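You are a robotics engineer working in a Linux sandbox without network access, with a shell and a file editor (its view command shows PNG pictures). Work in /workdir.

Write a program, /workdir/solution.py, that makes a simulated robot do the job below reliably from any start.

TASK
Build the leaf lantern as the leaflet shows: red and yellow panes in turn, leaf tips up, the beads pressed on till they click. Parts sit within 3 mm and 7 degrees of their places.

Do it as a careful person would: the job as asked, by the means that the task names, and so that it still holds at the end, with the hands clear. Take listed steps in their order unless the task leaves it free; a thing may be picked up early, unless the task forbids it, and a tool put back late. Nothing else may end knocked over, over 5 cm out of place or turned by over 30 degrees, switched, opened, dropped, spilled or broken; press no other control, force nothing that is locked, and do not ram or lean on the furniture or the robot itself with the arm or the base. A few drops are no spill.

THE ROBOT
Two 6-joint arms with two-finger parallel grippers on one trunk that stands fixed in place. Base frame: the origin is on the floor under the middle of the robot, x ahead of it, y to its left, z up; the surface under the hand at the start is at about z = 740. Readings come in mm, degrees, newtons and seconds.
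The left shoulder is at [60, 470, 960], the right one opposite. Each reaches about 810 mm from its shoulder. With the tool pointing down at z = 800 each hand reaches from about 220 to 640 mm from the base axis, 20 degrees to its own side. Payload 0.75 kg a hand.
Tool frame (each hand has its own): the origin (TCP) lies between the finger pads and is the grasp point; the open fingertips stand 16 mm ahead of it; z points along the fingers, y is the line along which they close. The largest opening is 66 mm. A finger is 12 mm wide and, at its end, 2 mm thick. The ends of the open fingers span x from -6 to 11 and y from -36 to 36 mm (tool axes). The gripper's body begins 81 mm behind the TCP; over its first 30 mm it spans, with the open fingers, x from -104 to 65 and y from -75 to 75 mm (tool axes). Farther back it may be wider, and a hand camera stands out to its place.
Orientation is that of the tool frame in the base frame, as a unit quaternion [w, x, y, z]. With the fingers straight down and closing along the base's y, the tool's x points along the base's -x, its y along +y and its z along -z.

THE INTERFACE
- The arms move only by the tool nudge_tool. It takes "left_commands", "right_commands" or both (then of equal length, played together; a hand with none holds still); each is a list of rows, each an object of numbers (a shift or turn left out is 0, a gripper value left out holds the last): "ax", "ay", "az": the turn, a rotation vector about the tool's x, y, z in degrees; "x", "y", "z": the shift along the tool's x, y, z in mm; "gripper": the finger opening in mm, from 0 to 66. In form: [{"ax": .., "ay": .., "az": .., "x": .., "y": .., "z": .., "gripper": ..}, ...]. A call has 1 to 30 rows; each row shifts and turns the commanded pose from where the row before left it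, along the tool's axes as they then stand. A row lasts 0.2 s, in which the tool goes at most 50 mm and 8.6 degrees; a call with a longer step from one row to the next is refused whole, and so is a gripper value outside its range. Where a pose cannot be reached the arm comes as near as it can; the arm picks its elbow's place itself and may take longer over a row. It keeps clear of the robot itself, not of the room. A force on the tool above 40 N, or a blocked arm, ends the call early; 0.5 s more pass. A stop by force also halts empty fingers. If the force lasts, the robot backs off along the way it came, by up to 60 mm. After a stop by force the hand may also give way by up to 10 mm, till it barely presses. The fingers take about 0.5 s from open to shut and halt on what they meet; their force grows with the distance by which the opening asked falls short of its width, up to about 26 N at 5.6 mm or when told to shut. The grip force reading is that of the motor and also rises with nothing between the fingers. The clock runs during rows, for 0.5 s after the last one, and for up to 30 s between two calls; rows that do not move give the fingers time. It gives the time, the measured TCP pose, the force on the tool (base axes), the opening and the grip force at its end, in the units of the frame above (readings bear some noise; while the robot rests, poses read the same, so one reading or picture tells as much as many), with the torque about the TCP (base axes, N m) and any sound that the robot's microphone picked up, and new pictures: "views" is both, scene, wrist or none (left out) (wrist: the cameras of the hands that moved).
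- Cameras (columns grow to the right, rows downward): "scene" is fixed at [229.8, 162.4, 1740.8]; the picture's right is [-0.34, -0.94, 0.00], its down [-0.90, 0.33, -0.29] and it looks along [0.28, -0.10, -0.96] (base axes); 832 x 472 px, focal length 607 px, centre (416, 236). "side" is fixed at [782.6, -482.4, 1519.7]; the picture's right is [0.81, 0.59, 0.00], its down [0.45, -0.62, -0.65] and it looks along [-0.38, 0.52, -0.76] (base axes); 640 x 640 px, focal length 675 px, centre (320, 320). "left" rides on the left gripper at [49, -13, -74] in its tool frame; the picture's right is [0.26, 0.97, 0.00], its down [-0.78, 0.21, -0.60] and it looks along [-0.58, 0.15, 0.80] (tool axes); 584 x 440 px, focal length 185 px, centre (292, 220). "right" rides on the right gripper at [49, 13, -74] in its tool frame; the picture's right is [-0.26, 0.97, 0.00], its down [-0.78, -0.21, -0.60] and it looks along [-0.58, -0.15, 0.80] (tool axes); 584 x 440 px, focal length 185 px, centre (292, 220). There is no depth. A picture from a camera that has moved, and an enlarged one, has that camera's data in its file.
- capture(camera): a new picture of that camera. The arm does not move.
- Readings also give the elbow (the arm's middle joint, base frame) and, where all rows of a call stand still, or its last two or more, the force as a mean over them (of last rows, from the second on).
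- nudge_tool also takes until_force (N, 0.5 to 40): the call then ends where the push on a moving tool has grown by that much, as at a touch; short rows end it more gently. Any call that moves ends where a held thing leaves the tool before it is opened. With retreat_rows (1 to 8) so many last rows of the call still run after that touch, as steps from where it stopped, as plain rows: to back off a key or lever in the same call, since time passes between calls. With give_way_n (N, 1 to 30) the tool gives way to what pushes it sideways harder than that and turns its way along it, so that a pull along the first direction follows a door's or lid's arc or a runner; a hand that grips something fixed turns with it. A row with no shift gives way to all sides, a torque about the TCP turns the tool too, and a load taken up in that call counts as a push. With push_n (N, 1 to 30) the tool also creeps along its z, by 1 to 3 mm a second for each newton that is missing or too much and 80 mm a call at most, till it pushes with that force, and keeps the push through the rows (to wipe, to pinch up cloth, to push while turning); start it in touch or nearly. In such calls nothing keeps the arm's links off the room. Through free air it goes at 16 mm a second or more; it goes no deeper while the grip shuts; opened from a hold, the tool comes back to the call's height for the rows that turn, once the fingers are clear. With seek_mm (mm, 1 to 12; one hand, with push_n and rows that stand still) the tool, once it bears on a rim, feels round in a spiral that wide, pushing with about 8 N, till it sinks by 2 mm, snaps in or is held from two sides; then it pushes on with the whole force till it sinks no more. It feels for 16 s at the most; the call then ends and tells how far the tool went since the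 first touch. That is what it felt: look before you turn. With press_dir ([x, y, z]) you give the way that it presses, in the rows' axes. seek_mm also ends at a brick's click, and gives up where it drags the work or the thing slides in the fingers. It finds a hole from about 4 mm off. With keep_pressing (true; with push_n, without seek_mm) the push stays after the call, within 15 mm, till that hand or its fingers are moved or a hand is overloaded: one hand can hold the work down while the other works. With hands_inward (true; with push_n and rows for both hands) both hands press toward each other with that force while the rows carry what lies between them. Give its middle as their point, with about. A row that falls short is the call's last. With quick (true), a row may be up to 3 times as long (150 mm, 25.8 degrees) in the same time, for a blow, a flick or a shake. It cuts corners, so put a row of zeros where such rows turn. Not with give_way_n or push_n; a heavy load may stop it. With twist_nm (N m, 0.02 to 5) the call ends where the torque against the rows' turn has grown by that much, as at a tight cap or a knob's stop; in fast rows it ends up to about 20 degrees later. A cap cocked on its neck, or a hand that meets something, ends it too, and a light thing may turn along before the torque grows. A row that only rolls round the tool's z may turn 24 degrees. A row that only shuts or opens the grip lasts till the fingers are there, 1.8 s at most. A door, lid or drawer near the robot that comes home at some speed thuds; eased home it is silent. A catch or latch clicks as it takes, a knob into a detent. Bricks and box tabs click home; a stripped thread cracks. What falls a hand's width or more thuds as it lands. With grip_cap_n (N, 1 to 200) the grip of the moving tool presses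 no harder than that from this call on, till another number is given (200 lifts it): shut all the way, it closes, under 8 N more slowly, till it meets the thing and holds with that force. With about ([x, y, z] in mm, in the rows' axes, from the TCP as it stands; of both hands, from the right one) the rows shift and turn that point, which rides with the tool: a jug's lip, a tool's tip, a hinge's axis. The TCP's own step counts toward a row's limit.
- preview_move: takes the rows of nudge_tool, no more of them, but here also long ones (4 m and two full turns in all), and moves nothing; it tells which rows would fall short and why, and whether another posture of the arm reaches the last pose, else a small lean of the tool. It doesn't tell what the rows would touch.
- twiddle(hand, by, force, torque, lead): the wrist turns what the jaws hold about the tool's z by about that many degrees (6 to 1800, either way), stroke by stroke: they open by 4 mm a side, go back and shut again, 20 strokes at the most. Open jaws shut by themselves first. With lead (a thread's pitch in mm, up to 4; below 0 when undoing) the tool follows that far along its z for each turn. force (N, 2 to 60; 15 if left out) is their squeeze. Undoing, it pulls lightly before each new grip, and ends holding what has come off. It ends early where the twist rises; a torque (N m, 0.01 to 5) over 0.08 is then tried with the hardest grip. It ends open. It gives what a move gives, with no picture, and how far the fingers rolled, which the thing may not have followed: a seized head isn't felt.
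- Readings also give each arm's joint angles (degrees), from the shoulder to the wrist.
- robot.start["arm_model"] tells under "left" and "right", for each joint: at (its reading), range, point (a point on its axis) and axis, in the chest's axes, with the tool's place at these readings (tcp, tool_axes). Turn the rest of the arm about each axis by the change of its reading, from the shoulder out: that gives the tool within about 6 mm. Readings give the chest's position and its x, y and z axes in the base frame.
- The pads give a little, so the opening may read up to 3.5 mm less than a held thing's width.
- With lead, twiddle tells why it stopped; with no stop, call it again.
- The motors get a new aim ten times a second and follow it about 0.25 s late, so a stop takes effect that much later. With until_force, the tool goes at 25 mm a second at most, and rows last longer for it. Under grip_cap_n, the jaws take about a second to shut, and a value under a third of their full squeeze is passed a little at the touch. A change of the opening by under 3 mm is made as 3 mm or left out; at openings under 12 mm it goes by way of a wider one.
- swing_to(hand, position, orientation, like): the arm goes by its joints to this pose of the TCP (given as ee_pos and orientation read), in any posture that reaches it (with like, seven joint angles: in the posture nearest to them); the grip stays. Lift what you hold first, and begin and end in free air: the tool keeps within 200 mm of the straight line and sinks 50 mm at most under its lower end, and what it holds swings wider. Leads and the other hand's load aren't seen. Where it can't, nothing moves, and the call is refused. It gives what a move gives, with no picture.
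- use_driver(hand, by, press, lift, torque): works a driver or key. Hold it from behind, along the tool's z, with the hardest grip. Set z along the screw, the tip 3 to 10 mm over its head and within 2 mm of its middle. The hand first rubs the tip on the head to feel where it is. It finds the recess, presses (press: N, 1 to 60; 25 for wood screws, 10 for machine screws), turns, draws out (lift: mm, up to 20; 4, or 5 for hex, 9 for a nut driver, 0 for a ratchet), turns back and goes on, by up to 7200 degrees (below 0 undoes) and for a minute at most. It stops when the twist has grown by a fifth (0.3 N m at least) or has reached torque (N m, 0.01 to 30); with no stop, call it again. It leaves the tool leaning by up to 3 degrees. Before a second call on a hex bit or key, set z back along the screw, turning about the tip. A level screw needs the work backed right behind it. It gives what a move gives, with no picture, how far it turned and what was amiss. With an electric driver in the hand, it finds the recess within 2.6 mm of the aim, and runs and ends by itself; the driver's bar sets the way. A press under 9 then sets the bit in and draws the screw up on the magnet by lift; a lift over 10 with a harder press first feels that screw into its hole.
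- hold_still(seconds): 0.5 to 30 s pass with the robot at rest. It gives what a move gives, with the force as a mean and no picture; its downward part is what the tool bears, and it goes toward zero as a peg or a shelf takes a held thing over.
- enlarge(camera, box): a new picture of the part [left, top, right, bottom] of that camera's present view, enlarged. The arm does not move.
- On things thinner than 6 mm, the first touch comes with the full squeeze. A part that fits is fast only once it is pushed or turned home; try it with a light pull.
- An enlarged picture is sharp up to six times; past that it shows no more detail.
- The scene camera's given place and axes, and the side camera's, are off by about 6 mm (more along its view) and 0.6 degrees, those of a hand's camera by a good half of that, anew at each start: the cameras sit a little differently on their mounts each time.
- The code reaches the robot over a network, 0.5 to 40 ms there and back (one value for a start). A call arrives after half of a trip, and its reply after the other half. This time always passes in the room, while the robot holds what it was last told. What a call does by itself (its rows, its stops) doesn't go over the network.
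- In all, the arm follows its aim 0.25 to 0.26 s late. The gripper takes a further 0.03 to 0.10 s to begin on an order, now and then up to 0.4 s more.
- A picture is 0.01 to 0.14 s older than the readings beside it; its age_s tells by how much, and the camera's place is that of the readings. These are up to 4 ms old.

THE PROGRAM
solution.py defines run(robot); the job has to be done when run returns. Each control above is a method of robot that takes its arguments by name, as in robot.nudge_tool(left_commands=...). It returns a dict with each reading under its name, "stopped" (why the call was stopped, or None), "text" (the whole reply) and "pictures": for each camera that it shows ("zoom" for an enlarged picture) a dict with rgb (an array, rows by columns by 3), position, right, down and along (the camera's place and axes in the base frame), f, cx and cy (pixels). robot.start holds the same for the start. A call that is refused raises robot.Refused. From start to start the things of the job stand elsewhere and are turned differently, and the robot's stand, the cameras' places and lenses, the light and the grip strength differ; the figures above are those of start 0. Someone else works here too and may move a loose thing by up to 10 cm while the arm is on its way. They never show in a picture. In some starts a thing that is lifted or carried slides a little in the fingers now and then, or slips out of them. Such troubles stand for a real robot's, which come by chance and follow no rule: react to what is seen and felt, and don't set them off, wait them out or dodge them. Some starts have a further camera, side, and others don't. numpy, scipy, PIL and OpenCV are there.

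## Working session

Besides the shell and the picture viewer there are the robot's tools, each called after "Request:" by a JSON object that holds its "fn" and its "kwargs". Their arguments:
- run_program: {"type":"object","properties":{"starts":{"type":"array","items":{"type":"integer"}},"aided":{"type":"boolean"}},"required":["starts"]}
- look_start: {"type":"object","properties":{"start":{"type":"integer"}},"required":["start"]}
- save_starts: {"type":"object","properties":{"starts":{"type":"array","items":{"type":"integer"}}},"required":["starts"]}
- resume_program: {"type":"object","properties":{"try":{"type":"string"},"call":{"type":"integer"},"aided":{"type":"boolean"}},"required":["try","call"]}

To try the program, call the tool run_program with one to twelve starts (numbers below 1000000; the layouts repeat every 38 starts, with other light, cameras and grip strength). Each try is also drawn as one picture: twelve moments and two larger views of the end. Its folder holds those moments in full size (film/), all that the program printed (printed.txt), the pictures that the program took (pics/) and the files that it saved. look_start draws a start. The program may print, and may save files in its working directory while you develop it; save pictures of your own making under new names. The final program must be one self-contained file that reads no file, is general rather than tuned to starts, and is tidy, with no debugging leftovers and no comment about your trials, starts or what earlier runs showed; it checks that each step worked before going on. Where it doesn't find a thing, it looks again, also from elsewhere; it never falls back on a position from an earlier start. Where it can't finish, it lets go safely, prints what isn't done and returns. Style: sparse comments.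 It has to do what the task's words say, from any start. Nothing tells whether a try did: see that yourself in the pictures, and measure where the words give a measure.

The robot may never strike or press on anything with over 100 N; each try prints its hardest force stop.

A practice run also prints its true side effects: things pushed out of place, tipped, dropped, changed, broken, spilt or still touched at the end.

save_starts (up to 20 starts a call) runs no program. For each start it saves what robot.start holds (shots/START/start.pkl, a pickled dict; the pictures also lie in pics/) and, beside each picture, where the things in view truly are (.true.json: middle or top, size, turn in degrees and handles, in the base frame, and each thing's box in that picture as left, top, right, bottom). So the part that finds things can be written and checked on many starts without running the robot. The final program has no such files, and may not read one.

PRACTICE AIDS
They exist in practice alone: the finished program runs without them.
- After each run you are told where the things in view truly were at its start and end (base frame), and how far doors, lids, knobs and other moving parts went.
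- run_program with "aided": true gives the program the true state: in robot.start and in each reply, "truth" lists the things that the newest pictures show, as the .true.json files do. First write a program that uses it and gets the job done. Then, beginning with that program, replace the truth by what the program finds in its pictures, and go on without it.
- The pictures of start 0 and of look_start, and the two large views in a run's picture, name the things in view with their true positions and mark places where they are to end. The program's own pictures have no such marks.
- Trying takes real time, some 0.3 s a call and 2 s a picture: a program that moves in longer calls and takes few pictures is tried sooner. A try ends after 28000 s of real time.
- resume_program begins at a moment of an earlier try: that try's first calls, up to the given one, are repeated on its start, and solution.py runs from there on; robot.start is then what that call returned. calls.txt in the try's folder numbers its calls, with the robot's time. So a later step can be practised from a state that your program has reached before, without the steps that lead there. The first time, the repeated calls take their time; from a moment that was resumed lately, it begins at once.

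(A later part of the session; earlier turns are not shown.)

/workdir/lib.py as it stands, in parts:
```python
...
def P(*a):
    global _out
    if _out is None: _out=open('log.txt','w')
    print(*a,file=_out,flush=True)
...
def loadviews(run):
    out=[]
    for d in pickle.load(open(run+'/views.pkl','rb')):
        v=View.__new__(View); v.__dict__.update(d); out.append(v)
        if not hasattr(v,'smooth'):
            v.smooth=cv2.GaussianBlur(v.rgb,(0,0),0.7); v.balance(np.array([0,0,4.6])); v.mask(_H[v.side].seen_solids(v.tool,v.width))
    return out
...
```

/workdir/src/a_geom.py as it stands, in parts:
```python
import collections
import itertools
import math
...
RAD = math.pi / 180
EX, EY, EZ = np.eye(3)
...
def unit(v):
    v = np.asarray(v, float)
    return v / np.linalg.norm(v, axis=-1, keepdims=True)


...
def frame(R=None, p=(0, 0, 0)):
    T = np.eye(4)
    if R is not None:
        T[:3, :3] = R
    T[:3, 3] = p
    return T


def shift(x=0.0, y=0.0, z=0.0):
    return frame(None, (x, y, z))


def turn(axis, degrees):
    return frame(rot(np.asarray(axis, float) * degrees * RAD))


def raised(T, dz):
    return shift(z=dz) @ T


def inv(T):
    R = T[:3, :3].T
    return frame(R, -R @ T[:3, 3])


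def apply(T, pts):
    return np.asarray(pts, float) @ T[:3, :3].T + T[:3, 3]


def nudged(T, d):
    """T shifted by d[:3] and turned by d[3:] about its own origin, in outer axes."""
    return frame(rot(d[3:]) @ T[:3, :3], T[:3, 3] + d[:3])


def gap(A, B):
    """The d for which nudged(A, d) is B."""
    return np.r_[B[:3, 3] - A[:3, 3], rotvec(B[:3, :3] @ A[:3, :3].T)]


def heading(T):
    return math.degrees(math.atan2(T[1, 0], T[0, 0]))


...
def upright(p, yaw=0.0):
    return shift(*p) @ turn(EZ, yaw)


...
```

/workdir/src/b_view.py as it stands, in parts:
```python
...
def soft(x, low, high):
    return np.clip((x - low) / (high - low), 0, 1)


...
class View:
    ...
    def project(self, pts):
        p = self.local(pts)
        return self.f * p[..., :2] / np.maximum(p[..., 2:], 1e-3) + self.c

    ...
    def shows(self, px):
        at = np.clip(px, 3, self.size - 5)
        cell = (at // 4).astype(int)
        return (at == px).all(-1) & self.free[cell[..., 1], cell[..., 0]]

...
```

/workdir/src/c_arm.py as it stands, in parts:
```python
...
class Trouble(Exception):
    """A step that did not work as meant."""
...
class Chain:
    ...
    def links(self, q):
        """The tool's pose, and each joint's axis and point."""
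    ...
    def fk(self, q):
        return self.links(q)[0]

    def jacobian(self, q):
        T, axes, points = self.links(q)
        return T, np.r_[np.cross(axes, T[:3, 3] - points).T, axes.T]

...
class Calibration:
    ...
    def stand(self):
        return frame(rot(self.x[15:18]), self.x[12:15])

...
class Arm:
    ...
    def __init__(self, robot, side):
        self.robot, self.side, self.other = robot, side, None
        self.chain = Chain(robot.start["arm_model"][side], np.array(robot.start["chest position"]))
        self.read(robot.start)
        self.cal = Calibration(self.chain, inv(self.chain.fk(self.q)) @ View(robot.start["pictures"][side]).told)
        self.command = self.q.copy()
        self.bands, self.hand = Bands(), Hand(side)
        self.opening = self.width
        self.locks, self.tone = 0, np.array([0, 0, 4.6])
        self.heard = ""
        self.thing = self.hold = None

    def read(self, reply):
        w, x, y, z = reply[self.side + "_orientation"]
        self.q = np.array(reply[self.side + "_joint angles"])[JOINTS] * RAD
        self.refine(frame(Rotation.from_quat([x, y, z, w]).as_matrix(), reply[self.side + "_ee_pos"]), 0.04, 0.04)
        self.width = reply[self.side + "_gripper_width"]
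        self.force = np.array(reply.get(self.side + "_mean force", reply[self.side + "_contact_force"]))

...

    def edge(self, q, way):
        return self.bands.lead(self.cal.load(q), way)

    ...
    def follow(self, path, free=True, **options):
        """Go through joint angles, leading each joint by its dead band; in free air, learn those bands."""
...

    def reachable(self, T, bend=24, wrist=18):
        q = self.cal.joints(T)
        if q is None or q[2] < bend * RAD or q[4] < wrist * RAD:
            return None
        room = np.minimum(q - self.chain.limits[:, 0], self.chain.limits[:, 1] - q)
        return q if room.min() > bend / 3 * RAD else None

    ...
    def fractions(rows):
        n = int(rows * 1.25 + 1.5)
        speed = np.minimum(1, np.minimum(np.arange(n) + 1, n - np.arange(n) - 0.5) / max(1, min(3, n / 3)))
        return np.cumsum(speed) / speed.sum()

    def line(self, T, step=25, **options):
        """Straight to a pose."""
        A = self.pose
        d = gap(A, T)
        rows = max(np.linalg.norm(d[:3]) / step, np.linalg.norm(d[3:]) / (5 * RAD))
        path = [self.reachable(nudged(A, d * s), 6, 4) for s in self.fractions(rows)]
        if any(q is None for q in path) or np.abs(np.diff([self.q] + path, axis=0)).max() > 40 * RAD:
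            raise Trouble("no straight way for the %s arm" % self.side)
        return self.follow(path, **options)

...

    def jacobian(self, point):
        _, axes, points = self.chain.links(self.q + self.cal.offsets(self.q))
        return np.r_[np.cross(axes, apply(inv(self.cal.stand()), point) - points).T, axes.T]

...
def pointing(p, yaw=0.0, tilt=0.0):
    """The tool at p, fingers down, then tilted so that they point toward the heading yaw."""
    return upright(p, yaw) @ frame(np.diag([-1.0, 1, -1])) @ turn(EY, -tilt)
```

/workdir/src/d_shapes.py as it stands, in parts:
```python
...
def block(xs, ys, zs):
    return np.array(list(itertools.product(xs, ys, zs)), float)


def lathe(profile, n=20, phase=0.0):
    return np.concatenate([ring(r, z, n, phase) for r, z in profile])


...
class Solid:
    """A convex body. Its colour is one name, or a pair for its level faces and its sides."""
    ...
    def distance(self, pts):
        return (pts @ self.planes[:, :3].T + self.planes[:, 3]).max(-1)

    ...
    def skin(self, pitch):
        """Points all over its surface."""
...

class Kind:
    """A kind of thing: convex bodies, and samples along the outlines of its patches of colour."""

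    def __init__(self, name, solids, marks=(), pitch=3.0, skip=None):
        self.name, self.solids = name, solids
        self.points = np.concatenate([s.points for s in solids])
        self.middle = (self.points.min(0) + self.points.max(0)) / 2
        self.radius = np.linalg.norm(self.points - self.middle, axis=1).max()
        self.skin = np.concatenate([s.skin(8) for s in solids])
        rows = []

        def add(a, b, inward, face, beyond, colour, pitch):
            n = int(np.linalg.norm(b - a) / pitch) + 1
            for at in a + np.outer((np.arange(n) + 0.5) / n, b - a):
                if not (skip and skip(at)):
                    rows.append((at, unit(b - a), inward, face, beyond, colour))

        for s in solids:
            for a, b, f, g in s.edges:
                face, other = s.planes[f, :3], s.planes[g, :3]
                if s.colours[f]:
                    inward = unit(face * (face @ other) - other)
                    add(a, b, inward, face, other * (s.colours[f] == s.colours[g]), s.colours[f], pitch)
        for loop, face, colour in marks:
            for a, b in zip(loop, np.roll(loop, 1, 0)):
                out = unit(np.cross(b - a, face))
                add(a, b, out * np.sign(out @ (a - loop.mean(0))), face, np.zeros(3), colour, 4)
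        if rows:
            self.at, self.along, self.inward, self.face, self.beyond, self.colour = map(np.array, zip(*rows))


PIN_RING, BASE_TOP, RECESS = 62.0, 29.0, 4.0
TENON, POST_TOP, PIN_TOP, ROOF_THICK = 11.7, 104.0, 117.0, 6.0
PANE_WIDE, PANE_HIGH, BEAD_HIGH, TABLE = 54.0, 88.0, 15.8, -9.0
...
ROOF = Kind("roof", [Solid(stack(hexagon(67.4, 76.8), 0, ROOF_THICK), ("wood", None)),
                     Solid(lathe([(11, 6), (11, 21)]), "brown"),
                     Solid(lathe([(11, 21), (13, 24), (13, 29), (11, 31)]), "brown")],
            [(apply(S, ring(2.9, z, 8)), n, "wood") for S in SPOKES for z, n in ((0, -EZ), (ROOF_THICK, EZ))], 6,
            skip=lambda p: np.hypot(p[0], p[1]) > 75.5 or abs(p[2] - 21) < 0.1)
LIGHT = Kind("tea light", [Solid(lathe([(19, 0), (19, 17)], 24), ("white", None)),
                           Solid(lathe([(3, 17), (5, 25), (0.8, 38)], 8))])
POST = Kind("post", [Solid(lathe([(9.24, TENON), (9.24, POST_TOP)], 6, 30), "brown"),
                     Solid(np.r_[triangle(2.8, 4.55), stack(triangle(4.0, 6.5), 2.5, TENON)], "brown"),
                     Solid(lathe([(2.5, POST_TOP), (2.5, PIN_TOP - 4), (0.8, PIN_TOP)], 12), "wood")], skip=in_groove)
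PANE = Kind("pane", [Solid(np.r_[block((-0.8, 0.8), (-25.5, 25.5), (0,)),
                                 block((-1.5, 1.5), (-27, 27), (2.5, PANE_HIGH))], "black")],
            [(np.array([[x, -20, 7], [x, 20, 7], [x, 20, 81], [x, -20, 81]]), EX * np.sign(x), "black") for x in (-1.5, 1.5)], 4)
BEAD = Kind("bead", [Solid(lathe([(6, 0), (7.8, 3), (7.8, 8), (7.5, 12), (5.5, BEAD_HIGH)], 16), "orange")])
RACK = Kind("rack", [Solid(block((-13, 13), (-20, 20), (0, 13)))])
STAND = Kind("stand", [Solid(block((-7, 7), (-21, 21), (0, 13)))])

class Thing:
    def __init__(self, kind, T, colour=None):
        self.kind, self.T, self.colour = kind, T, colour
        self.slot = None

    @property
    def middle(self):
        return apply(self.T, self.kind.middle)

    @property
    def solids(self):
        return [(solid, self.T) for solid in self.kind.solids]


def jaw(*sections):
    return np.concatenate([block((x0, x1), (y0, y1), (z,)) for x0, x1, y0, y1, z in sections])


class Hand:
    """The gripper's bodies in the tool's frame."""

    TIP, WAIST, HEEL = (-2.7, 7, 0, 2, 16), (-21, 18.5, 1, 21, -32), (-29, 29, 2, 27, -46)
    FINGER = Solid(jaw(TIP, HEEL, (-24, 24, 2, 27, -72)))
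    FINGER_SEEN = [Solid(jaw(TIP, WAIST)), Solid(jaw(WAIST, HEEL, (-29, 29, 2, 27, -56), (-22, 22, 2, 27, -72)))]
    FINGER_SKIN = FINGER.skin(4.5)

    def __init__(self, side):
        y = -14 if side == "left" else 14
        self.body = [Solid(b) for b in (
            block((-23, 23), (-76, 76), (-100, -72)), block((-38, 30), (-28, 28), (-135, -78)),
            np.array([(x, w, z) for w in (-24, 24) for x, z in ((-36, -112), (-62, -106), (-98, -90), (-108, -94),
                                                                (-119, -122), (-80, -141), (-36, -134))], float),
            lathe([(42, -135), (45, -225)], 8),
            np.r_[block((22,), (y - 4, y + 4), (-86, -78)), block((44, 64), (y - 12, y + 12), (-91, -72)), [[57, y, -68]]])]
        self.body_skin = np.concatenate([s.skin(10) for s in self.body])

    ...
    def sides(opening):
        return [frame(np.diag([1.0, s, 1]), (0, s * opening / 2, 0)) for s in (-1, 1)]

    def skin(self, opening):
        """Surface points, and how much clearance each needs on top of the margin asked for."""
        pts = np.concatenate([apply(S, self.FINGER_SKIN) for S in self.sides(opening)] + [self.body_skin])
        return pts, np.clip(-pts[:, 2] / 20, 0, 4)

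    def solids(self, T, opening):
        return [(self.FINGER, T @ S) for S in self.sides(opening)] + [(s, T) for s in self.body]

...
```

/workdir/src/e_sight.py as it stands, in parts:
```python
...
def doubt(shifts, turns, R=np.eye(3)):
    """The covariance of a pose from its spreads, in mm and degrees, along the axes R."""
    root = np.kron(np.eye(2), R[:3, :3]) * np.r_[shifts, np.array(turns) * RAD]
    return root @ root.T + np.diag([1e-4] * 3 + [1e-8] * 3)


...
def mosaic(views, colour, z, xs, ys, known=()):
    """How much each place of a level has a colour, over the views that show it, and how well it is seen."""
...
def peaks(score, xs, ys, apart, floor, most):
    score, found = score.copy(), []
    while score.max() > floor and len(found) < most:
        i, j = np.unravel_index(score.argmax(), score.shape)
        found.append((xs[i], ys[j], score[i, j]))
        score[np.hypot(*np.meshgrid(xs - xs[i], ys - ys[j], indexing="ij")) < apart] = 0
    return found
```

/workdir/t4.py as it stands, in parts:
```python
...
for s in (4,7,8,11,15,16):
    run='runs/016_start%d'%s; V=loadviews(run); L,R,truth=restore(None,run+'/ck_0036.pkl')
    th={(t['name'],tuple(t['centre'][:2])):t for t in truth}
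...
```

View /workdir/pics/m.png

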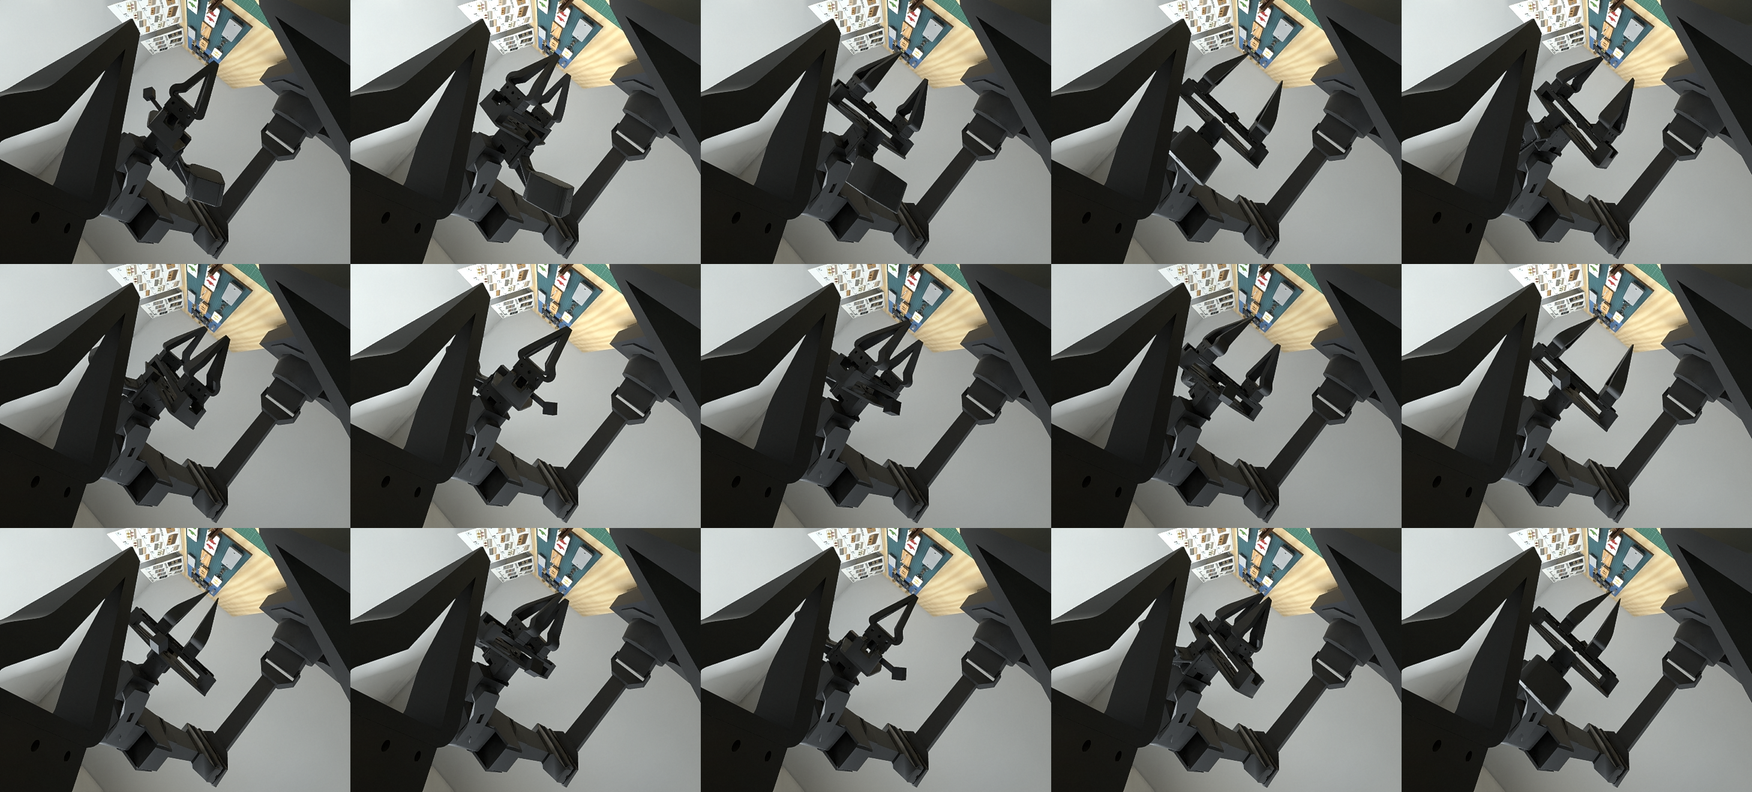

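```bash
cd /workdir; cat > src/f_bench.py <<'E'


# ---------------------------------------------------------------- the bench

Posture = collections.namedtuple("Posture", "pose colour levels blur yaws")
ON_SIDE, OVER = turn(EY, -90), turn(EY, 180)
ALL_ROUND = range(0, 360, 30)
POSTURES = {
    BASE: [Posture(np.eye(4), "wood", [BASE_TOP], 50, (0, 15, 30, 45))],
    POST: [Posture(shift(z=0.5), "brown", [30, 55, 80, 100], 4, (0, 20, 40))],
    ROOF: [Posture(np.eye(4), "brown", [15, 22, 29], 8, (0, 15, 30, 45))],
    LIGHT: [Posture(np.eye(4), "white", [17], 14, (0,))],
    PANE: [Posture(np.eye(4), None, [40, 50, 75], 8, range(0, 180, 30))],
    BEAD: [Posture(np.eye(4), "orange", [6], 4, (0,))],
}


def nearest_views(views, point, most=6):
    views = [v for v in views if v.shows(v.project(point))]
    return sorted(views, key=lambda v: np.linalg.norm(v.T[:3, 3] - point) / v.f)[:most]


class Bench:
    """What is known of the mat and the things on it."""

    def __init__(self, views):
        xs, ys = np.arange(150, 800, 3.0), np.arange(-700, 800, 3.0)
        labels, count = ndimage.label(ndimage.binary_opening(mosaic(views, "green", 0, xs, ys)[0] > 0.5))
        if not count:
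            raise Trouble("the mat was not found")
        i, j = np.nonzero(labels == np.argmax(np.bincount(labels[labels > 0])))
        self.low, self.high = np.array([xs[i.min()], ys[j.min()]]), np.array([xs[i.max()], ys[j.max()]])
        (x0, y0), (x1, y1) = self.low - 2, self.high + 2
        leaflet = np.r_[block((x1 + 10, x1 + 300), (y0, y1), (TABLE,)), block((x1 + 165, x1 + 300), (y0, y1), (270,))]
        self.fixed = [(Solid(pts), np.eye(4)) for pts in (
            block((x0, x1), (y0, y1), (-60, 0)), block((-400, 900), (-900, 900), (-200, TABLE)), leaflet,
            block((x0, x1 + 100), (y1 + 45, y1 + 700), (TABLE, 40)))]
        self.things = []

    def ground(self, xy):
        return 0.0 if np.all((xy[:2] > self.low - 1) & (xy[:2] < self.high + 1)) else TABLE

    def all(self, kind, colour=None):
        return [t for t in self.things if t.kind is kind and colour in (None, t.colour)]

    def solids(self, *but):
        return [s for t in self.things if t not in but for s in t.solids]

    def refit(self, thing, views, shifts, turns, rounds=3):
        middle = shift(*thing.middle)
        found = fit([thing], views, self.solids(thing), middle, doubt(shifts, turns), rounds)
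        return found._replace(T=found.T @ inv(middle) @ thing.T)

    def find(self, views, kind, wanted, colour=None, good=0.5):
        """Things of a kind, not known yet, that the views show."""
        xs, ys = (np.arange(a - 45, b + 45, 2.0) for a, b in zip(self.low, self.high))
        found = []
        for posture in POSTURES[kind]:
            known = self.solids()
            maps = [mosaic(views, posture.colour or colour, z, xs, ys, known)[0] for z in posture.levels]
            score = np.prod([ndimage.gaussian_filter(m, posture.blur / 4) for m in maps], 0) ** (1 / len(maps))
            for x, y, value in peaks(score, xs, ys, max(12, 2 * posture.blur), 0.25, 2 * wanted + 3):
                if len(found) == wanted:
                    break
                tries = [Thing(kind, upright((x, y, self.ground(np.array([x, y]))), yaw) @ posture.pose, colour)
                         for yaw in posture.yaws]
                near = nearest_views(views, tries[0].middle)
                spread = 3 + posture.blur / 5
                best = max((self.refit(t, near, (spread, spread, 0), (0, 0, 10 * (len(tries) > 1))) for t in tries),
                           key=lambda f: f.share)
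                thing = Thing(kind, best.T, colour)
                P('   cand',kind.name,x,y,round(value,2),best.T[:3,3],round(heading(best.T)),round(best.share,2),best.count)
                if best.share > good and not any(np.linalg.norm(t.middle - thing.middle) < 13 for t in self.things):
                    found.append(thing)
                    self.things.append(thing)
        return found
E
cat > t5.py <<'E'
from lib import *
import lib
lib.P=print
for s in map(int,sys.argv[1:]):
    V=loadviews('runs/016_start%d'%s); t=time.time()
    B=Bench(V); print(s,B.low,B.high)
    for k,n,c in ((BASE,1,None),(POST,6,None),(ROOF,1,None),(LIGHT,1,None),(PANE,3,'red'),(PANE,3,'yellow'),(BEAD,6,None)):
        B.find(V,k,n,c); print(round(time.time()-t,1))
    pickle.dump([(t.kind.name,t.T,t.colour) for t in B.things],open('runs/016_start%d/things.pkl'%s,'wb'))
E
python3 t5.py 4 16
```

```text
4 [ 282. -259.] [609. 458.]
   cand base 461.0 102.0 0.93 [470.22 100.29  -0.  ] 30 0.98 786
0.9
   cand post 477.0 378.0 0.97 [480.23 380.28   0.5 ] 30 0.67 684
   cand post 477.0 272.0 0.97 [480.01 270.14   0.5 ] 24 0.66 603
   cand post 559.0 268.0 0.97 [560.36 270.28   0.5 ] -16 0.68 470
   cand post 477.0 326.0 0.96 [480.29 325.35   0.5 ] 29 0.64 637
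   cand post 559.0 378.0 0.96 [560.13 380.19   0.5 ] 32 0.72 520
   cand post 557.0 326.0 0.96 [560.3  325.21   0.5 ] 33 0.69 507
2.7
   cand roof 237.0 38.0 0.85 [230.29  33.45  -9.  ] 22 0.09 430
   cand roof 237.0 470.0 0.84 [230.9 472.2  -9. ] 48 0.09 403
   cand roof 237.0 22.0 0.83 [230.69  17.48  -9.  ] 26 0.1 395
   cand roof 237.0 54.0 0.82 [230.84  56.02  -9.  ] 37 0.1 441
   cand roof 237.0 246.0 0.81 [232.13 243.57  -9.  ] 36 0.09 670
4.4
   cand tea light 653.0 138.0 0.95 [653.24 145.04  -9.  ] 0 0.41 230
   cand tea light 653.0 40.0 0.94 [667.46  46.44  -9.  ] 0 0.46 247
   cand tea light 635.0 218.0 0.94 [641.09 211.53  -9.  ] 0 0.4 206
   cand tea light 649.0 80.0 0.92 [655.14  86.8   -9.  ] 0 0.46 197
   cand tea light 633.0 246.0 0.92 [639.21 249.26  -9.  ] 0 0.4 183
4.8
   cand pane 451.0 -44.0 0.74 [451.12 -44.64  -0.  ] 0 0.58 674
   cand pane 451.0 -128.0 0.63 [ 451.45 -129.69   -0.  ] 0 0.55 776
   cand pane 451.0 -216.0 0.59 [ 451.81 -214.89    0.  ] 1 0.52 732
6.5
   cand pane 557.0 -44.0 0.91 [556.16 -44.59   0.  ] 0 0.73 619
   cand pane 557.0 -130.0 0.91 [ 556.97 -129.72    0.  ] 179 0.77 380
   cand pane 557.0 -216.0 0.9 [ 557.37 -215.      0.  ] 0 0.68 632
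8.2
   cand bead 343.0 -230.0 0.98 [ 343.26 -230.23    0.  ] 0 0.84 167
   cand bead 495.0 -304.0 0.98 [ 498.72 -302.92   -9.  ] 0 0.87 174
   cand bead 293.0 -240.0 0.97 [ 292.78 -239.12    0.  ] 0 0.84 180
   cand bead 345.0 -60.0 0.92 [346.22 -58.15   0.  ] 0 0.84 131
   cand bead 489.0 -210.0 0.82 [ 486.5  -212.13    0.  ] 0 0.47 83
   cand bead 601.0 -208.0 0.77 [ 594.95 -208.36   -0.  ] 0 0.73 18
   cand bead 491.0 -222.0 0.44 [ 486.56 -212.2     0.  ] 0 0.48 83
   cand bead 359.0 322.0 0.43 [362.33 322.12   0.  ] 0 0.4 139
   cand bead 375.0 324.0 0.35 [364.9  323.48   0.  ] 0 0.36 162
   cand bead 493.0 -292.0 0.32 [ 493. -292.   -9.] 0 0.0 0
   cand bead 363.0 334.0 0.27 [362.31 336.52  -0.  ] 0 0.21 175
8.8
16 [ 333. -307.] [657. 407.]
   cand base 510.0 50.0 0.93 [520.22  50.23  -0.  ] 30 0.94 708
0.8
   cand post 528.0 274.0 0.98 [530.23 275.19   0.5 ] 31 0.59 661
   cand post 530.0 332.0 0.97 [530.06 330.24   0.5 ] 30 0.63 643
   cand post 528.0 222.0 0.97 [530.32 220.24   0.5 ] 30 0.58 509
   cand post 608.0 330.0 0.96 [610.24 330.2    0.5 ] -11 0.69 482
   cand post 606.0 220.0 0.96 [610.23 220.21   0.5 ] 29 0.69 374
   cand post 604.0 274.0 0.94 [610.15 275.38   0.5 ] -18 0.69 406
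2.5
   cand roof 414.0 266.0 0.73 [415.26 270.24   0.  ] 30 0.92 704
3.3
   cand tea light 700.0 112.0 0.93 [705.03 116.07  -9.  ] 0 0.41 245
   cand tea light 700.0 64.0 0.93 [713.21  60.26  -9.  ] 0 0.52 224
3.6
   cand pane 502.0 -94.0 0.86 [501.11 -94.73  -0.  ] -180 0.69 703
   cand pane 502.0 -180.0 0.82 [ 501.19 -179.67   -0.  ] 0 0.64 645
   cand pane 502.0 -266.0 0.76 [ 502.04 -264.88    0.  ] 1 0.64 684
5.2
   cand pane 606.0 -180.0 0.92 [ 607.44 -179.78    0.  ] -179 0.8 525
   cand pane 606.0 -96.0 0.89 [606.97 -94.73   0.  ] 1 0.8 436
   cand pane 606.0 -266.0 0.89 [ 607.55 -265.08    0.  ] 0 0.76 495
6.7
   cand bead 338.0 -134.0 0.98 [ 336.78 -133.34   -0.  ] 0 0.85 134
   cand bead 290.0 -212.0 0.98 [ 294.19 -210.52   -9.  ] 0 0.74 181
   cand bead 458.0 -198.0 0.98 [ 458.34 -197.66    0.  ] 0 0.85 208
   cand bead 464.0 -268.0 0.96 [ 463.51 -267.94    0.  ] 0 0.92 201
   cand bead 360.0 -310.0 0.96 [ 362.85 -314.7    -9.  ] 0 0.56 140
   cand bead 560.0 -288.0 0.89 [ 559.65 -288.26   -0.  ] 0 0.92 68
7.2
```

```bash
cd /workdir; python3 - <<'E'
s=open('src/f_bench.py').read()
s=s.replace('[BASE_TOP], 50,','[BASE_TOP], 35,').replace('[30, 55, 80, 100], 4,','[30, 55, 80, 100], 3,').replace('[15, 22, 29], 8,','[15, 22, 29], 6,').replace('[17], 14,','[17], 9,').replace('[40, 50, 75], 8,','[40, 50, 75], 3,').replace('[6], 4,','[6], 4,')
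s=s.replace('''            score = np.prod([ndimage.gaussian_filter(m, posture.blur / 4) for m in maps], 0) ** (1 / len(maps))
            for x, y, value in peaks(score, xs, ys, max(12, 2 * posture.blur), 0.25, 2 * wanted + 3):''','''            score = np.prod([ndimage.gaussian_filter(m, 1) for m in maps], 0) ** (1 / len(maps))
            score = ndimage.gaussian_filter(score, posture.blur / 2) - ndimage.gaussian_filter(score, posture.blur * 2)
            for x, y, value in peaks(score, xs, ys, 10 + posture.blur, 0.1, 2 * wanted + 5):''')
s=s.replace("spread = 3 + posture.blur / 5","spread = 2 + posture.blur / 3")
s=s.replace("round(best.share,2),best.count)","round(best.share,2),best.count)  # dev")
s=s.replace('''        xs, ys = (np.arange(a - 45, b + 45, 2.0) for a, b in zip(self.low, self.high))
''','''        xs, ys = np.arange(self.low[0] - 50, self.high[0] + 12, 2.0), np.arange(self.low[1] - 56, self.high[1] + 40, 2.0)
''')
open('src/f_bench.py','w').write(s)

s=open('src/d_shapes.py').read()
s=s.replace('''class Kind:
''','''class Cloud:
    """Surface points, each with the clearance that it needs beyond the margin asked for."""

    def __init__(self, pts, need=0.0):
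        self.pts, self.need, self.tree = pts, need, cKDTree(pts)


class Obstacles:
    def __init__(self, solids):
        self.solids = [(solid, inv(T)) for solid, T in solids]
        self.centres = np.array([apply(T, solid.middle) for solid, T in solids])
        self.radii = np.array([solid.radius for solid, _ in solids])

    def room(self, cloud, T, enough=30.0):
        least, gaps = enough, cloud.tree.query(apply(inv(T), self.centres))[0] - self.radii
        for i in np.argsort(gaps):
            if gaps[i] - 4 > least or least < -3:
                break
            solid, back = self.solids[i]
            least = min(least, (solid.distance(apply(back @ T, cloud.pts)) - cloud.need).min())
        return least


class Kind:
''')
s=s.replace("        self.skin = np.concatenate([s.skin(8) for s in solids])\n","        self.cloud = Cloud(np.concatenate([s.skin(8) for s in solids]))\n")
s=s.replace('''        return (pts @ self.planes[:, :3].T + self.planes[:, 3]).max(-1)''','''        return (self.planes[:, :3] @ pts.T + self.planes[:, 3:]).max(0)''')
a=s.index("    def skin(self, opening):"); b=s.index("    def solids(self, T, opening)")
s=s[:a]+'''    def cloud(self, opening):
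        opening = round(opening)
        if opening not in self.clouds:
            pts = np.concatenate([apply(S, self.FINGER_SKIN) for S in self.sides(opening)] + [self.body_skin])
            self.clouds[opening] = Cloud(pts, np.clip(-pts[:, 2] / 20, 0, 4))
        return self.clouds[opening]

'''+s[b:]
s=s.replace("self.body_skin = np.concatenate([s.skin(10) for s in self.body])","self.body_skin, self.clouds = np.concatenate([s.skin(11) for s in self.body]), {}")
s=s.replace("FINGER.skin(4.5)","FINGER.skin(5)")
s=s.replace('''RACK = Kind("rack", [Solid(block((-13, 13), (-20, 20), (0, 13)))])''','''RACK = Kind("rack", [Solid(block((-28, 28), (-17, 17), (0, 13)))])''')
open('src/d_shapes.py','w').write(s)

s=open('src/c_arm.py').read()
s=s.replace("def reachable(self, T, bend=24, wrist=18):","def reachable(self, T, bend=17, wrist=13):")
s=s.replace('''    def edge(self, q, way):''','''    def solids(self):
        wrist, elbow = apply(self.cal.stand(), self.chain.links(self.q)[2][[4, 2]])
        along = unit(elbow - wrist)
        across = unit(np.cross(along, EZ))
        return self.hand.solids(self.pose, self.width) + [(FOREARM, frame(np.c_[across, np.cross(along, across), along], wrist))]

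    def edge(self, q, way):''')
a=s.index("    def line(self"); b=s.index("    def jacobian(self, point)")
s=s[:a]+'''    def straight(self, A, B, step=25):
        """Joint angles along a straight line; None if it leaves the arm's reach."""
        d = gap(A, B)
        rows = max(np.linalg.norm(d[:3]) / step, np.linalg.norm(d[3:]) / (5 * RAD))
        path = [self.reachable(nudged(A, d * s), 6, 4) for s in np.r_[0, self.fractions(rows)]]
        if all(q is not None for q in path) and np.abs(np.diff(path, axis=0)).max() < 40 * RAD:
            return path[1:]

    def curved(self, a, b):
        """Joint angles evenly from a to b."""
        along = [self.chain.fk(a + (b - a) * s) for s in np.linspace(0, 1, 6)]
        d = np.array([gap(A, B) for A, B in zip(along, along[1:])])
        rows = max(np.linalg.norm(d[:, :3], axis=1).sum() / 36, np.linalg.norm(d[:, 3:], axis=1).sum() / (7 * RAD),
                   np.abs(b - a).max() / (9 * RAD))
        return [a + (b - a) * s for s in self.fractions(rows)]

    def line(self, T, step=25, **options):
        path = self.straight(self.pose, T, step)
        if path is None:
            raise Trouble("no straight way for the %s arm" % self.side)
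        return self.follow(path, **options)

'''+s[b:]
s=s.replace("        self.thing = self.hold = None\n","        self.thing = self.hold = self.grasp = None\n")
open('src/c_arm.py','w').write(s)
s=open('src/d_shapes.py').read()
s=s.replace("class Thing:","FOREARM = Solid(lathe([(50, -45), (50, 320)], 8))\n\n\nclass Thing:").replace(''')))])


FOREARM''',''')))])
FOREARM''')
open('src/d_shapes.py','w').write(s)
E
cat > src/g_plan.py <<'E'


# ---------------------------------------------------------------- planning

# A grasp's pose is the tool's in the thing's frame.
Grasp = collections.namedtuple("Grasp", "pose width opening cost")
# The fitting: how high over its place the part meets its seat, how high it is clear of it, how far it may slide home.
Handling = collections.namedtuple("Handling", "grasps turns entry clear drops lift hands")
Step = collections.namedtuple("Step", "verb arm grasp T drop", defaults=[0])
STAND_OFF, ROOMY, TRANSFER = 45.0, 16.0, 5.0


def grasps(points, yaws, tilts, width, opening, pad, cost=0.0):
    return [Grasp(pointing(p, yaw, tilt) @ shift(-pad[0], 0, -pad[1]), width, opening, cost + 0.2 * i + abs(tilt) / 90)
            for i, p in enumerate(points) for yaw in yaws for tilt in tilts]


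def turns(count):
    return np.array([turn(EZ, 360 * k / count) for k in range(count)])


TILTS = (0, 15, 30, 42, 52, 62)
HANDLING = {
    LIGHT: Handling(grasps([(0, 0, 13)], [0], TILTS[:5], 38, 54, (3, 12)), turns(24), RECESS, RECESS + 5, [0], 15, False),
    POST: Handling(grasps([(0, 0, 85), (0, 0, 60), (0, 0, 32)], [30, 90], TILTS + (-25, 90, -90), 16, 32, (1.5, 5)),
                   turns(3), TENON, TENON + 5, [0], 20, True),
    PANE: Handling(grasps([(0, 0, 76), (0, 13, 78), (0, -14, 74), (0, -16, 40), (0, -16, 20)], [90], TILTS + (-25, 90), 3, 18, (2, 8))
                   + grasps([(0, 0, 77), (0, 0, 45), (0, 0, 22)], [0], TILTS + (90, -90), PANE_WIDE, 66, (2, 10), 1.0),
                   turns(2), POST_TOP - TENON, PIN_TOP - TENON + 5, [0, 8, 16, 24, 32, 40, 48], 20, True),
    ROOF: Handling(grasps([(0, 0, 26.5)], [0, 15, 30, 45], TILTS[:5], 26, 46, (2, 7)),
                   turns(6), PIN_TOP - POST_TOP, PIN_TOP - POST_TOP + 6, [0], 15, False),
    BEAD: Handling(grasps([(0, 0, BEAD_HIGH / 2)], [0], range(-170, 181, 10), 15.6, 29, (2.5, 12.5)),
                   turns(24), PIN_TOP - POST_TOP - ROOF_THICK, PIN_TOP - POST_TOP - ROOF_THICK + 5, [0], 15, False),
}


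def strain(q):
    """How ill a posture suits fine work."""
    q = np.degrees(q)
    return 1.5 * soft(q[2], 55, 15) ** 2 + 1.5 * soft(q[4], 45, 12) ** 2 + abs(q[3]) / 150 + abs(q[5]) / 300


def awkward(tool):
    """A cost for slanted fingers, more so with the camera on their upper side."""
    return 1.2 * abs(tool[2, 0]) ** 2 + 2.5 * max(tool[2, 0], 0) + 8 * abs(tool[2, 1])


def wrist_within(arm, tools, reach=597):
    wrists = tools[..., :3, :3] @ arm.chain.wrist_in_tool + tools[..., :3, 3]
    return np.linalg.norm(wrists - apply(arm.cal.stand(), arm.chain.shoulder), axis=-1) < reach


def postures(arm, grasp, kind, T, rise):
    """The thing's like-looking poses at T that the arm reaches with this grasp, also that much higher; best first."""
    poses, found = T @ HANDLING[kind].turns, []
    tools = poses @ grasp.pose
    fine = (tools[:, 2, 2] < -0.4) & (np.abs(tools[:, 2, 1]) < 0.2) & wrist_within(arm, raised(tools, rise))
    for pose, tool in zip(poses[fine], tools[fine]):
        low, high = arm.reachable(tool), arm.reachable(raised(tool, rise))
        if low is not None and high is not None:
            found.append((max(strain(low), strain(high)) + awkward(tool), pose))
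    return sorted(found, key=lambda f: f[0])


def tightness(arm, grasp, tool, rise, obstacles):
    """A cost for little room round the hand as it opens, backs off or rises; None if there is none."""
    least = 6.0
    for opening, T in ([(grasp.opening, tool @ shift(z=-d)) for d in (0, 15, 30, STAND_OFF)]
                       + [(grasp.width, raised(tool, z)) for z in (0, 12, rise)]):
        least = obstacles.room(arm.hand.cloud(opening), T, least)
        if least < 1:
            return None
    return (6 - least) / 4


def taking(arm, grasp, kind, T, obstacles):
    """The best way to take up or set down a thing at T with this grasp: its cost and the thing's pose."""
    best = None
    for cost, pose in postures(arm, grasp, kind, T, HANDLING[kind].lift):
        if best is None or cost + 0.4 < best[0]:
            tight = tightness(arm, grasp, pose @ grasp.pose, HANDLING[kind].lift, obstacles)
            if tight is not None and (best is None or cost + tight < best[0]):
                best = cost + tight, pose
    return best


def fitting(arm, grasp, kind, T, obstacles):
    """The best way to fit a part at T with this grasp: its cost, the part's pose, and how far it slides home."""
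    best, handling = None, HANDLING[kind]
    for cost, pose in postures(arm, grasp, kind, T, handling.clear):
        for drop in handling.drops:
            if best is None or cost + drop / 20 + 0.4 < best[0]:
                tight = tightness(arm, grasp, raised(pose @ grasp.pose, drop), handling.clear - drop, obstacles)
                if tight is not None and (best is None or cost + drop / 20 + tight < best[0]):
                    best = cost + drop / 20 + tight, pose, drop
    return best and (best[0] + grasp.cost, *best[1:])


def handing(giver, held, taker, grasp, kind):
    """The best meeting of two hands on a thing: its cost, the giver's pose, and the thing's as the taker sees it."""
    best, sign = None, 1 if giver.side == "left" else -1
    hand = Obstacles(giver.hand.solids(np.eye(4), held.opening))
    for twist in HANDLING[kind].turns:
        across = inv(held.pose) @ twist @ grasp.pose
        room = hand.room(taker.hand.cloud(grasp.opening), across, 24)
        if room < 12 or hand.room(taker.hand.cloud(grasp.opening), across @ shift(z=-25), 24) < 12:
            continue
        tools = np.array([pointing((x, sign * 10, 250), -sign * yaw, tilt)
                          for x in (330, 400) for yaw in (20, 50, 80) for tilt in (0, 25, 50)])
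        for tool in tools[wrist_within(giver, tools, 585) & wrist_within(taker, tools @ across, 585)]:
            qs = giver.reachable(tool), taker.reachable(tool @ across), taker.reachable(tool @ across @ shift(z=-STAND_OFF))
            if all(q is not None for q in qs) and (tool @ across)[2, 2] < -0.2:
                cost = (strain(qs[0]) + strain(qs[1])) / 2 + (24 - room) / 6
                if best is None or cost < best[0]:
                    best = cost, tool, tool @ inv(held.pose) @ twist
    return best


def rests(bench, arms, thing):
    """Poses in which a thing can be set down on a free part of the mat, to be taken anew."""
    size, rim = thing.kind.radius, 30 + thing.kind.radius
    xs, ys = (np.arange(a + rim, b - rim, 10.0) for a, b in zip(bench.low, bench.high))
    spots = np.array([(x, y, 6) for x in xs for y in ys])
    free = np.min([solid.distance(apply(inv(T), spots)) for solid, T in bench.solids(thing)], 0) - size
    far = [np.linalg.norm(spots - apply(arm.cal.stand(), arm.chain.shoulder), axis=1) for arm in arms]
    for distance in (np.maximum(*far), *far):
        for spot in spots[free > 15][np.argsort((np.maximum(distance, 430) - 2 * np.minimum(free, 65))[free > 15])[:1]]:
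            yield shift(*spot[:2])
            if thing.kind is BEAD:
                yield from (upright((*spot[:2], 7.8), yaw) @ ON_SIDE @ shift(z=-BEAD_HIGH / 2) for yaw in ALL_ROUND)


def route(bench, arms, things, goal):
    """The cheapest steps that bring one of the things to the goal, by way of the other hand or the mat if need be."""
    kind, handling = things[0].kind, HANDLING[things[0].kind]
    holder = next((arm for arm in arms if arm.thing in things), None)
    options = handling.grasps + ([holder.grasp._replace(pose=inv(holder.hold))] if holder else [])
    holds = [(arm, i) for arm in arms for i in range(len(handling.grasps))]
    around = functools.cache(lambda thing: Obstacles(bench.fixed + bench.solids(thing)))
    spots = functools.cache(lambda thing: list(rests(bench, arms, thing)))
    fits = functools.cache(lambda arm, i: fitting(arm, options[i], kind, goal, around(holder and holder.thing)))
    takes = functools.cache(lambda thing, spot, arm, i: taking(
        arm, options[i], kind, thing.T if spot is None else spots(thing)[spot], around(thing)))
    least = min([fits(*hold)[0] for hold in holds if fits(*hold)], default=None)
    if least is None:
        return None
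    queue, count, done = [], itertools.count(), set()

    def rest_of(state):
        hold = state[1:] if isinstance(state[1], Arm) else None
        return 0 if state[1] == "goal" else least if not hold else min((fits(*hold) or [99])[0], least + TRANSFER)

    def push(cost, state, steps, work=None):
        if state not in done:
            heapq.heappush(queue, (cost + rest_of(state), next(count), cost, state, steps, work))

    def take(thing, spot, arm, i):
        found = takes(thing, spot, arm, i)
        return found and (found[0], [Step("take", arm, options[i], found[1])])

    def set_down(thing, spot, arm, i):
        found = takes(thing, spot, arm, i)
        return found and (found[0], [Step("rest", arm, options[i], found[1])])

    def hand_over(arm, i, j):
        found = handing(arm, options[i], arm.other, options[j], kind)
        return found and (found[0], [Step("offer", arm, options[i], found[1]), Step("take", arm.other, options[j], found[2])])

    for thing in [holder.thing] if holder else things:
        push(0, (thing, holder, len(options) - 1) if holder else (thing, None), [])
    while queue:
        _, _, cost, state, steps, work = heapq.heappop(queue)
        if state in done or cost > 4 * TRANSFER + 12:
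            continue
        if work:
            found = work()
            if found:
                push(cost + found[0], state, steps + found[1])
            continue
        done.add(state)
        thing, where = state[:2]
        if where == "goal":
            return thing, steps, cost
        if not isinstance(where, Arm):
            for arm, i in holds:
                push(cost, (thing, arm, i), steps, functools.partial(take, thing, where, arm, i))
            continue
        arm, i = state[1:]
        if fits(arm, i):
            push(cost + fits(arm, i)[0], (thing, "goal"), steps + [Step("fit", arm, options[i], *fits(arm, i)[1:])])
        if handling.hands:
            for j in range(len(handling.grasps)):
                push(cost + TRANSFER, (thing, arm.other, j), steps, functools.partial(hand_over, arm, i, j))
        else:
            for spot in range(len(spots(thing))):
                push(cost + TRANSFER, (thing, spot), steps, functools.partial(set_down, thing, spot, arm, i))
E
sed -i 's/^import itertools$/import functools\nimport heapq\nimport itertools/' src/a_geom.py
python3 t5.py 4 16 7 8 11 15 | grep -v -e 'cand post' -e 'cand pane' -e '^[0-9.]*$' -e 'cand base' | cut -c1-90
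```

```text
4 [ 282. -259.] [609. 458.]
   cand roof 232.0 469.0 0.49 [230.74 472.53  -9.  ] 47 0.1 403
   cand roof 232.0 47.0 0.49 [230.57  46.11  -9.  ] 37 0.09 433
   cand roof 232.0 31.0 0.48 [230.62  32.45  -9.  ] -23 0.1 354
   cand roof 232.0 63.0 0.48 [230.68  60.94  -9.  ] -23 0.1 447
   cand roof 232.0 -13.0 0.48 [230.49 -13.71  -9.  ] 37 0.1 408
   cand roof 232.0 -29.0 0.45 [230.27 -28.35  -9.  ] -22 0.11 403
   cand roof 232.0 15.0 0.45 [230.58  16.82  -9.  ] 37 0.1 404
   cand tea light 300.0 203.0 0.61 [300.18 204.53   0.  ] 0 0.9 236
   cand bead 344.0 -231.0 0.67 [ 343.26 -230.22    0.  ] 0 0.83 167
   cand bead 292.0 -239.0 0.64 [ 292.77 -239.12    0.  ] 0 0.84 180
   cand bead 346.0 -59.0 0.62 [346.22 -58.15   0.  ] 0 0.83 131
   cand bead 496.0 -303.0 0.61 [ 498.7  -302.89   -9.  ] 0 0.86 175
   cand bead 490.0 -211.0 0.43 [ 486.52 -212.12    0.  ] 0 0.5 83
   cand bead 602.0 -209.0 0.35 [ 595.23 -208.46   -0.  ] 0 0.76 18
16 [ 333. -307.] [657. 407.]
   cand roof 283.0 371.0 0.47 [278.38 372.54  -9.  ] 30 0.08 515
   cand roof 415.0 269.0 0.46 [415.26 270.24   0.  ] 30 0.92 704
   cand tea light 531.0 173.0 0.63 [536.67 173.44   0.  ] 0 0.93 249
   cand bead 337.0 -133.0 0.66 [ 336.78 -133.34   -0.  ] 0 0.85 134
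   cand bead 361.0 -311.0 0.66 [ 362.91 -314.71   -9.  ] 0 0.56 140
   cand bead 459.0 -197.0 0.65 [ 458.36 -197.66    0.  ] 0 0.85 208
   cand bead 465.0 -267.0 0.63 [ 463.52 -267.94    0.  ] 0 0.91 201
   cand bead 293.0 -209.0 0.61 [ 294.39 -210.37   -9.  ] 0 0.73 192
   cand bead 561.0 -289.0 0.59 [ 559.69 -288.27   -0.  ] 0 0.92 68
7 [ 282. -259.] [609. 458.]
   cand roof 232.0 469.0 0.49 [230.89 472.44  -9.  ] -12 0.1 402
   cand roof 232.0 -31.0 0.49 [230.55 -33.94  -9.  ] 34 0.1 433
   cand roof 232.0 407.0 0.46 [232.34 409.95  -9.  ] 36 0.14 392
   cand roof 232.0 -15.0 0.44 [230.42 -13.94  -9.  ] 23 0.09 430
   cand roof 232.0 39.0 0.44 [230.69  37.2   -9.  ] 37 0.09 371
   cand roof 232.0 -47.0 0.44 [230.59 -45.88  -9.  ] 23 0.09 378
   cand roof 232.0 -139.0 0.43 [ 232.1  -141.23   -9.  ] 35 0.09 723
   cand tea light 328.0 185.0 0.62 [329.33 187.48   0.  ] 0 1.0 188
   cand bead 312.0 -217.0 0.65 [ 312.02 -217.04    0.  ] 0 0.7 194
   cand bead 344.0 -75.0 0.64 [343.29 -75.33   0.  ] 0 0.8 138
   cand bead 412.0 -167.0 0.64 [ 410.31 -166.6     0.  ] 0 0.8 208
   cand bead 398.0 -283.0 0.64 [ 398.07 -283.4    -9.  ] 0 0.86 212
   cand bead 298.0 -79.0 0.63 [299.12 -79.49   0.  ] 0 0.79 207
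   cand bead 310.0 -305.0 0.59 [ 311.22 -305.23   -9.  ] 0 0.88 137
8 [ 333. -358.] [654. 359.]
   cand roof 283.0 204.0 0.51 [281.45 202.63  -9.  ] 24 0.08 744
   cand roof 283.0 372.0 0.51 [279.21 372.08  -9.  ] 47 0.08 503
   cand roof 283.0 188.0 0.5 [280.63 186.29  -9.  ] 37 0.08 749
   cand roof 283.0 172.0 0.49 [278.66 171.34  -9.  ] 29 0.07 758
   cand roof 533.0 172.0 0.48 [530.81 166.21   0.  ] 9 0.06 560
   cand roof 283.0 320.0 0.48 [281.33 320.23  -9.  ] 36 0.1 520
   cand roof 283.0 220.0 0.48 [280.29 217.67  -9.  ] 38 0.11 729
   cand tea light 375.0 -94.0 0.63 [376.58 -95.58   0.  ] 0 0.87 216
   cand bead 473.0 -216.0 0.64 [ 472.56 -216.68    0.  ] 0 0.87 220
   cand bead 429.0 -346.0 0.64 [ 427.52 -345.08    0.  ] 0 0.89 214
   cand bead 541.0 -268.0 0.63 [ 536.43 -267.68   -0.  ] 0 0.82 80
   cand bead 581.0 -218.0 0.63 [ 578.38 -217.38    0.  ] 0 0.79 106
   cand bead 383.0 -402.0 0.58 [ 384.32 -404.73   -9.  ] 0 0.8 170
   cand bead 659.0 -290.0 0.41 [ 660.39 -292.38   -9.  ] 0 0.41 32
   cand bead 595.0 -218.0 0.19 [ 592.55 -215.92   -0.  ] 0 0.1 80
   cand bead 483.0 -226.0 0.13 [ 483. -226.    0.] 0 0.0 0
   cand bead 381.0 -388.0 0.12 [ 381.53 -389.68   -9.  ] 0 0.17 181
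   cand bead 659.0 196.0 0.12 [660.04 196.4   -9.  ] 0 0.12 76
   cand bead 567.0 -218.0 0.11 [ 573.9  -218.19    0.  ] 0 0.31 60
11 [ 282. -256.] [609. 458.]
   cand roof 232.0 468.0 0.49 [230.8  468.33  -9.  ] 38 0.09 389
   cand roof 232.0 408.0 0.48 [231.21 404.56  -9.  ] 35 0.1 373
   cand roof 232.0 424.0 0.44 [232.72 422.39  -9.  ] 35 0.11 373
   cand roof 232.0 -196.0 0.44 [ 232.09 -196.7    -9.  ] 35 0.08 770
   cand roof 232.0 -38.0 0.43 [230.74 -35.87  -9.  ] 23 0.1 433
   cand roof 232.0 -12.0 0.43 [230.45 -11.23  -9.  ] 23 0.08 475
   cand roof 232.0 -142.0 0.42 [ 232.14 -143.49   -9.  ] 35 0.08 726
   cand tea light 300.0 72.0 0.62 [301.22  70.84   0.  ] 0 0.88 245
   cand bead 330.0 -222.0 0.66 [ 329.18 -221.31    0.  ] 0 0.75 173
   cand bead 486.0 -248.0 0.64 [ 484.87 -248.51   -0.  ] 0 0.78 95
   cand bead 282.0 -94.0 0.6 [281.95 -93.59   0.  ] 0 0.88 208
   cand bead 326.0 -60.0 0.6 [325.18 -59.44   0.  ] 0 0.77 168
   cand bead 248.0 -140.0 0.5 [ 247.14 -139.19   -9.  ] 0 0.82 204
   cand bead 484.0 -198.0 0.45 [ 479.34 -198.1     0.  ] 0 0.53 72
15 [ 282. -157.] [606. 557.]
   cand roof 232.0 45.0 0.51 [230.38  47.91  -9.  ] 33 0.09 433
   cand roof 232.0 61.0 0.51 [231.84  55.67  -9.  ] 24 0.11 436
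   cand roof 232.0 29.0 0.5 [230.14  28.26  -9.  ] -22 0.1 345
   cand roof 232.0 -29.0 0.49 [230.43 -27.72  -9.  ] 23 0.1 411
   cand roof 232.0 13.0 0.46 [230.58   9.75  -9.  ] 37 0.1 404
   cand roof 232.0 -13.0 0.46 [230.5  -10.94  -9.  ] 0 0.1 403
   cand roof 232.0 497.0 0.43 [232.05 497.46  -9.  ] 36 0.1 398
   cand tea light 322.0 125.0 0.62 [322.29 125.21   0.  ] 0 0.93 190
   cand bead 520.0 -137.0 0.66 [ 517.63 -136.06    0.  ] 0 0.78 148
   cand bead 482.0 -69.0 0.65 [479.83 -69.63   0.  ] 0 0.88 126
   cand bead 316.0 -151.0 0.65 [ 315.81 -150.41   -0.  ] 0 0.8 134
   cand bead 420.0 -119.0 0.63 [ 418.4  -119.63    0.  ] 0 0.84 196
   cand bead 510.0 -35.0 0.61 [507.32 -34.73   0.  ] 0 0.77 139
   cand bead 596.0 -45.0 0.38 [588.08 -48.89  -0.  ] 0 0.41 56
   cand bead 372.0 431.0 0.18 [370.38 435.54   0.  ] 0 0.26 153
   cand bead 384.0 385.0 0.15 [384.06 384.21   0.  ] 0 0.21 207
   cand bead 360.0 419.0 0.14 [363.72 421.8    0.  ] 0 0.27 126
   cand bead 324.0 421.0 0.14 [323.94 420.17   0.  ] 0 0.13 104
   cand bead 406.0 421.0 0.14 [405.34 422.56   0.  ] 0 0.19 213
   cand bead 344.0 455.0 0.13 [343.61 454.34   0.  ] 0 0.16 100
   cand bead 344.0 387.0 0.13 [342.08 387.22  -0.  ] 0 0.12 102
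   cand bead 384.0 457.0 0.13 [383.65 457.29  -0.  ] 0 0.15 159
```

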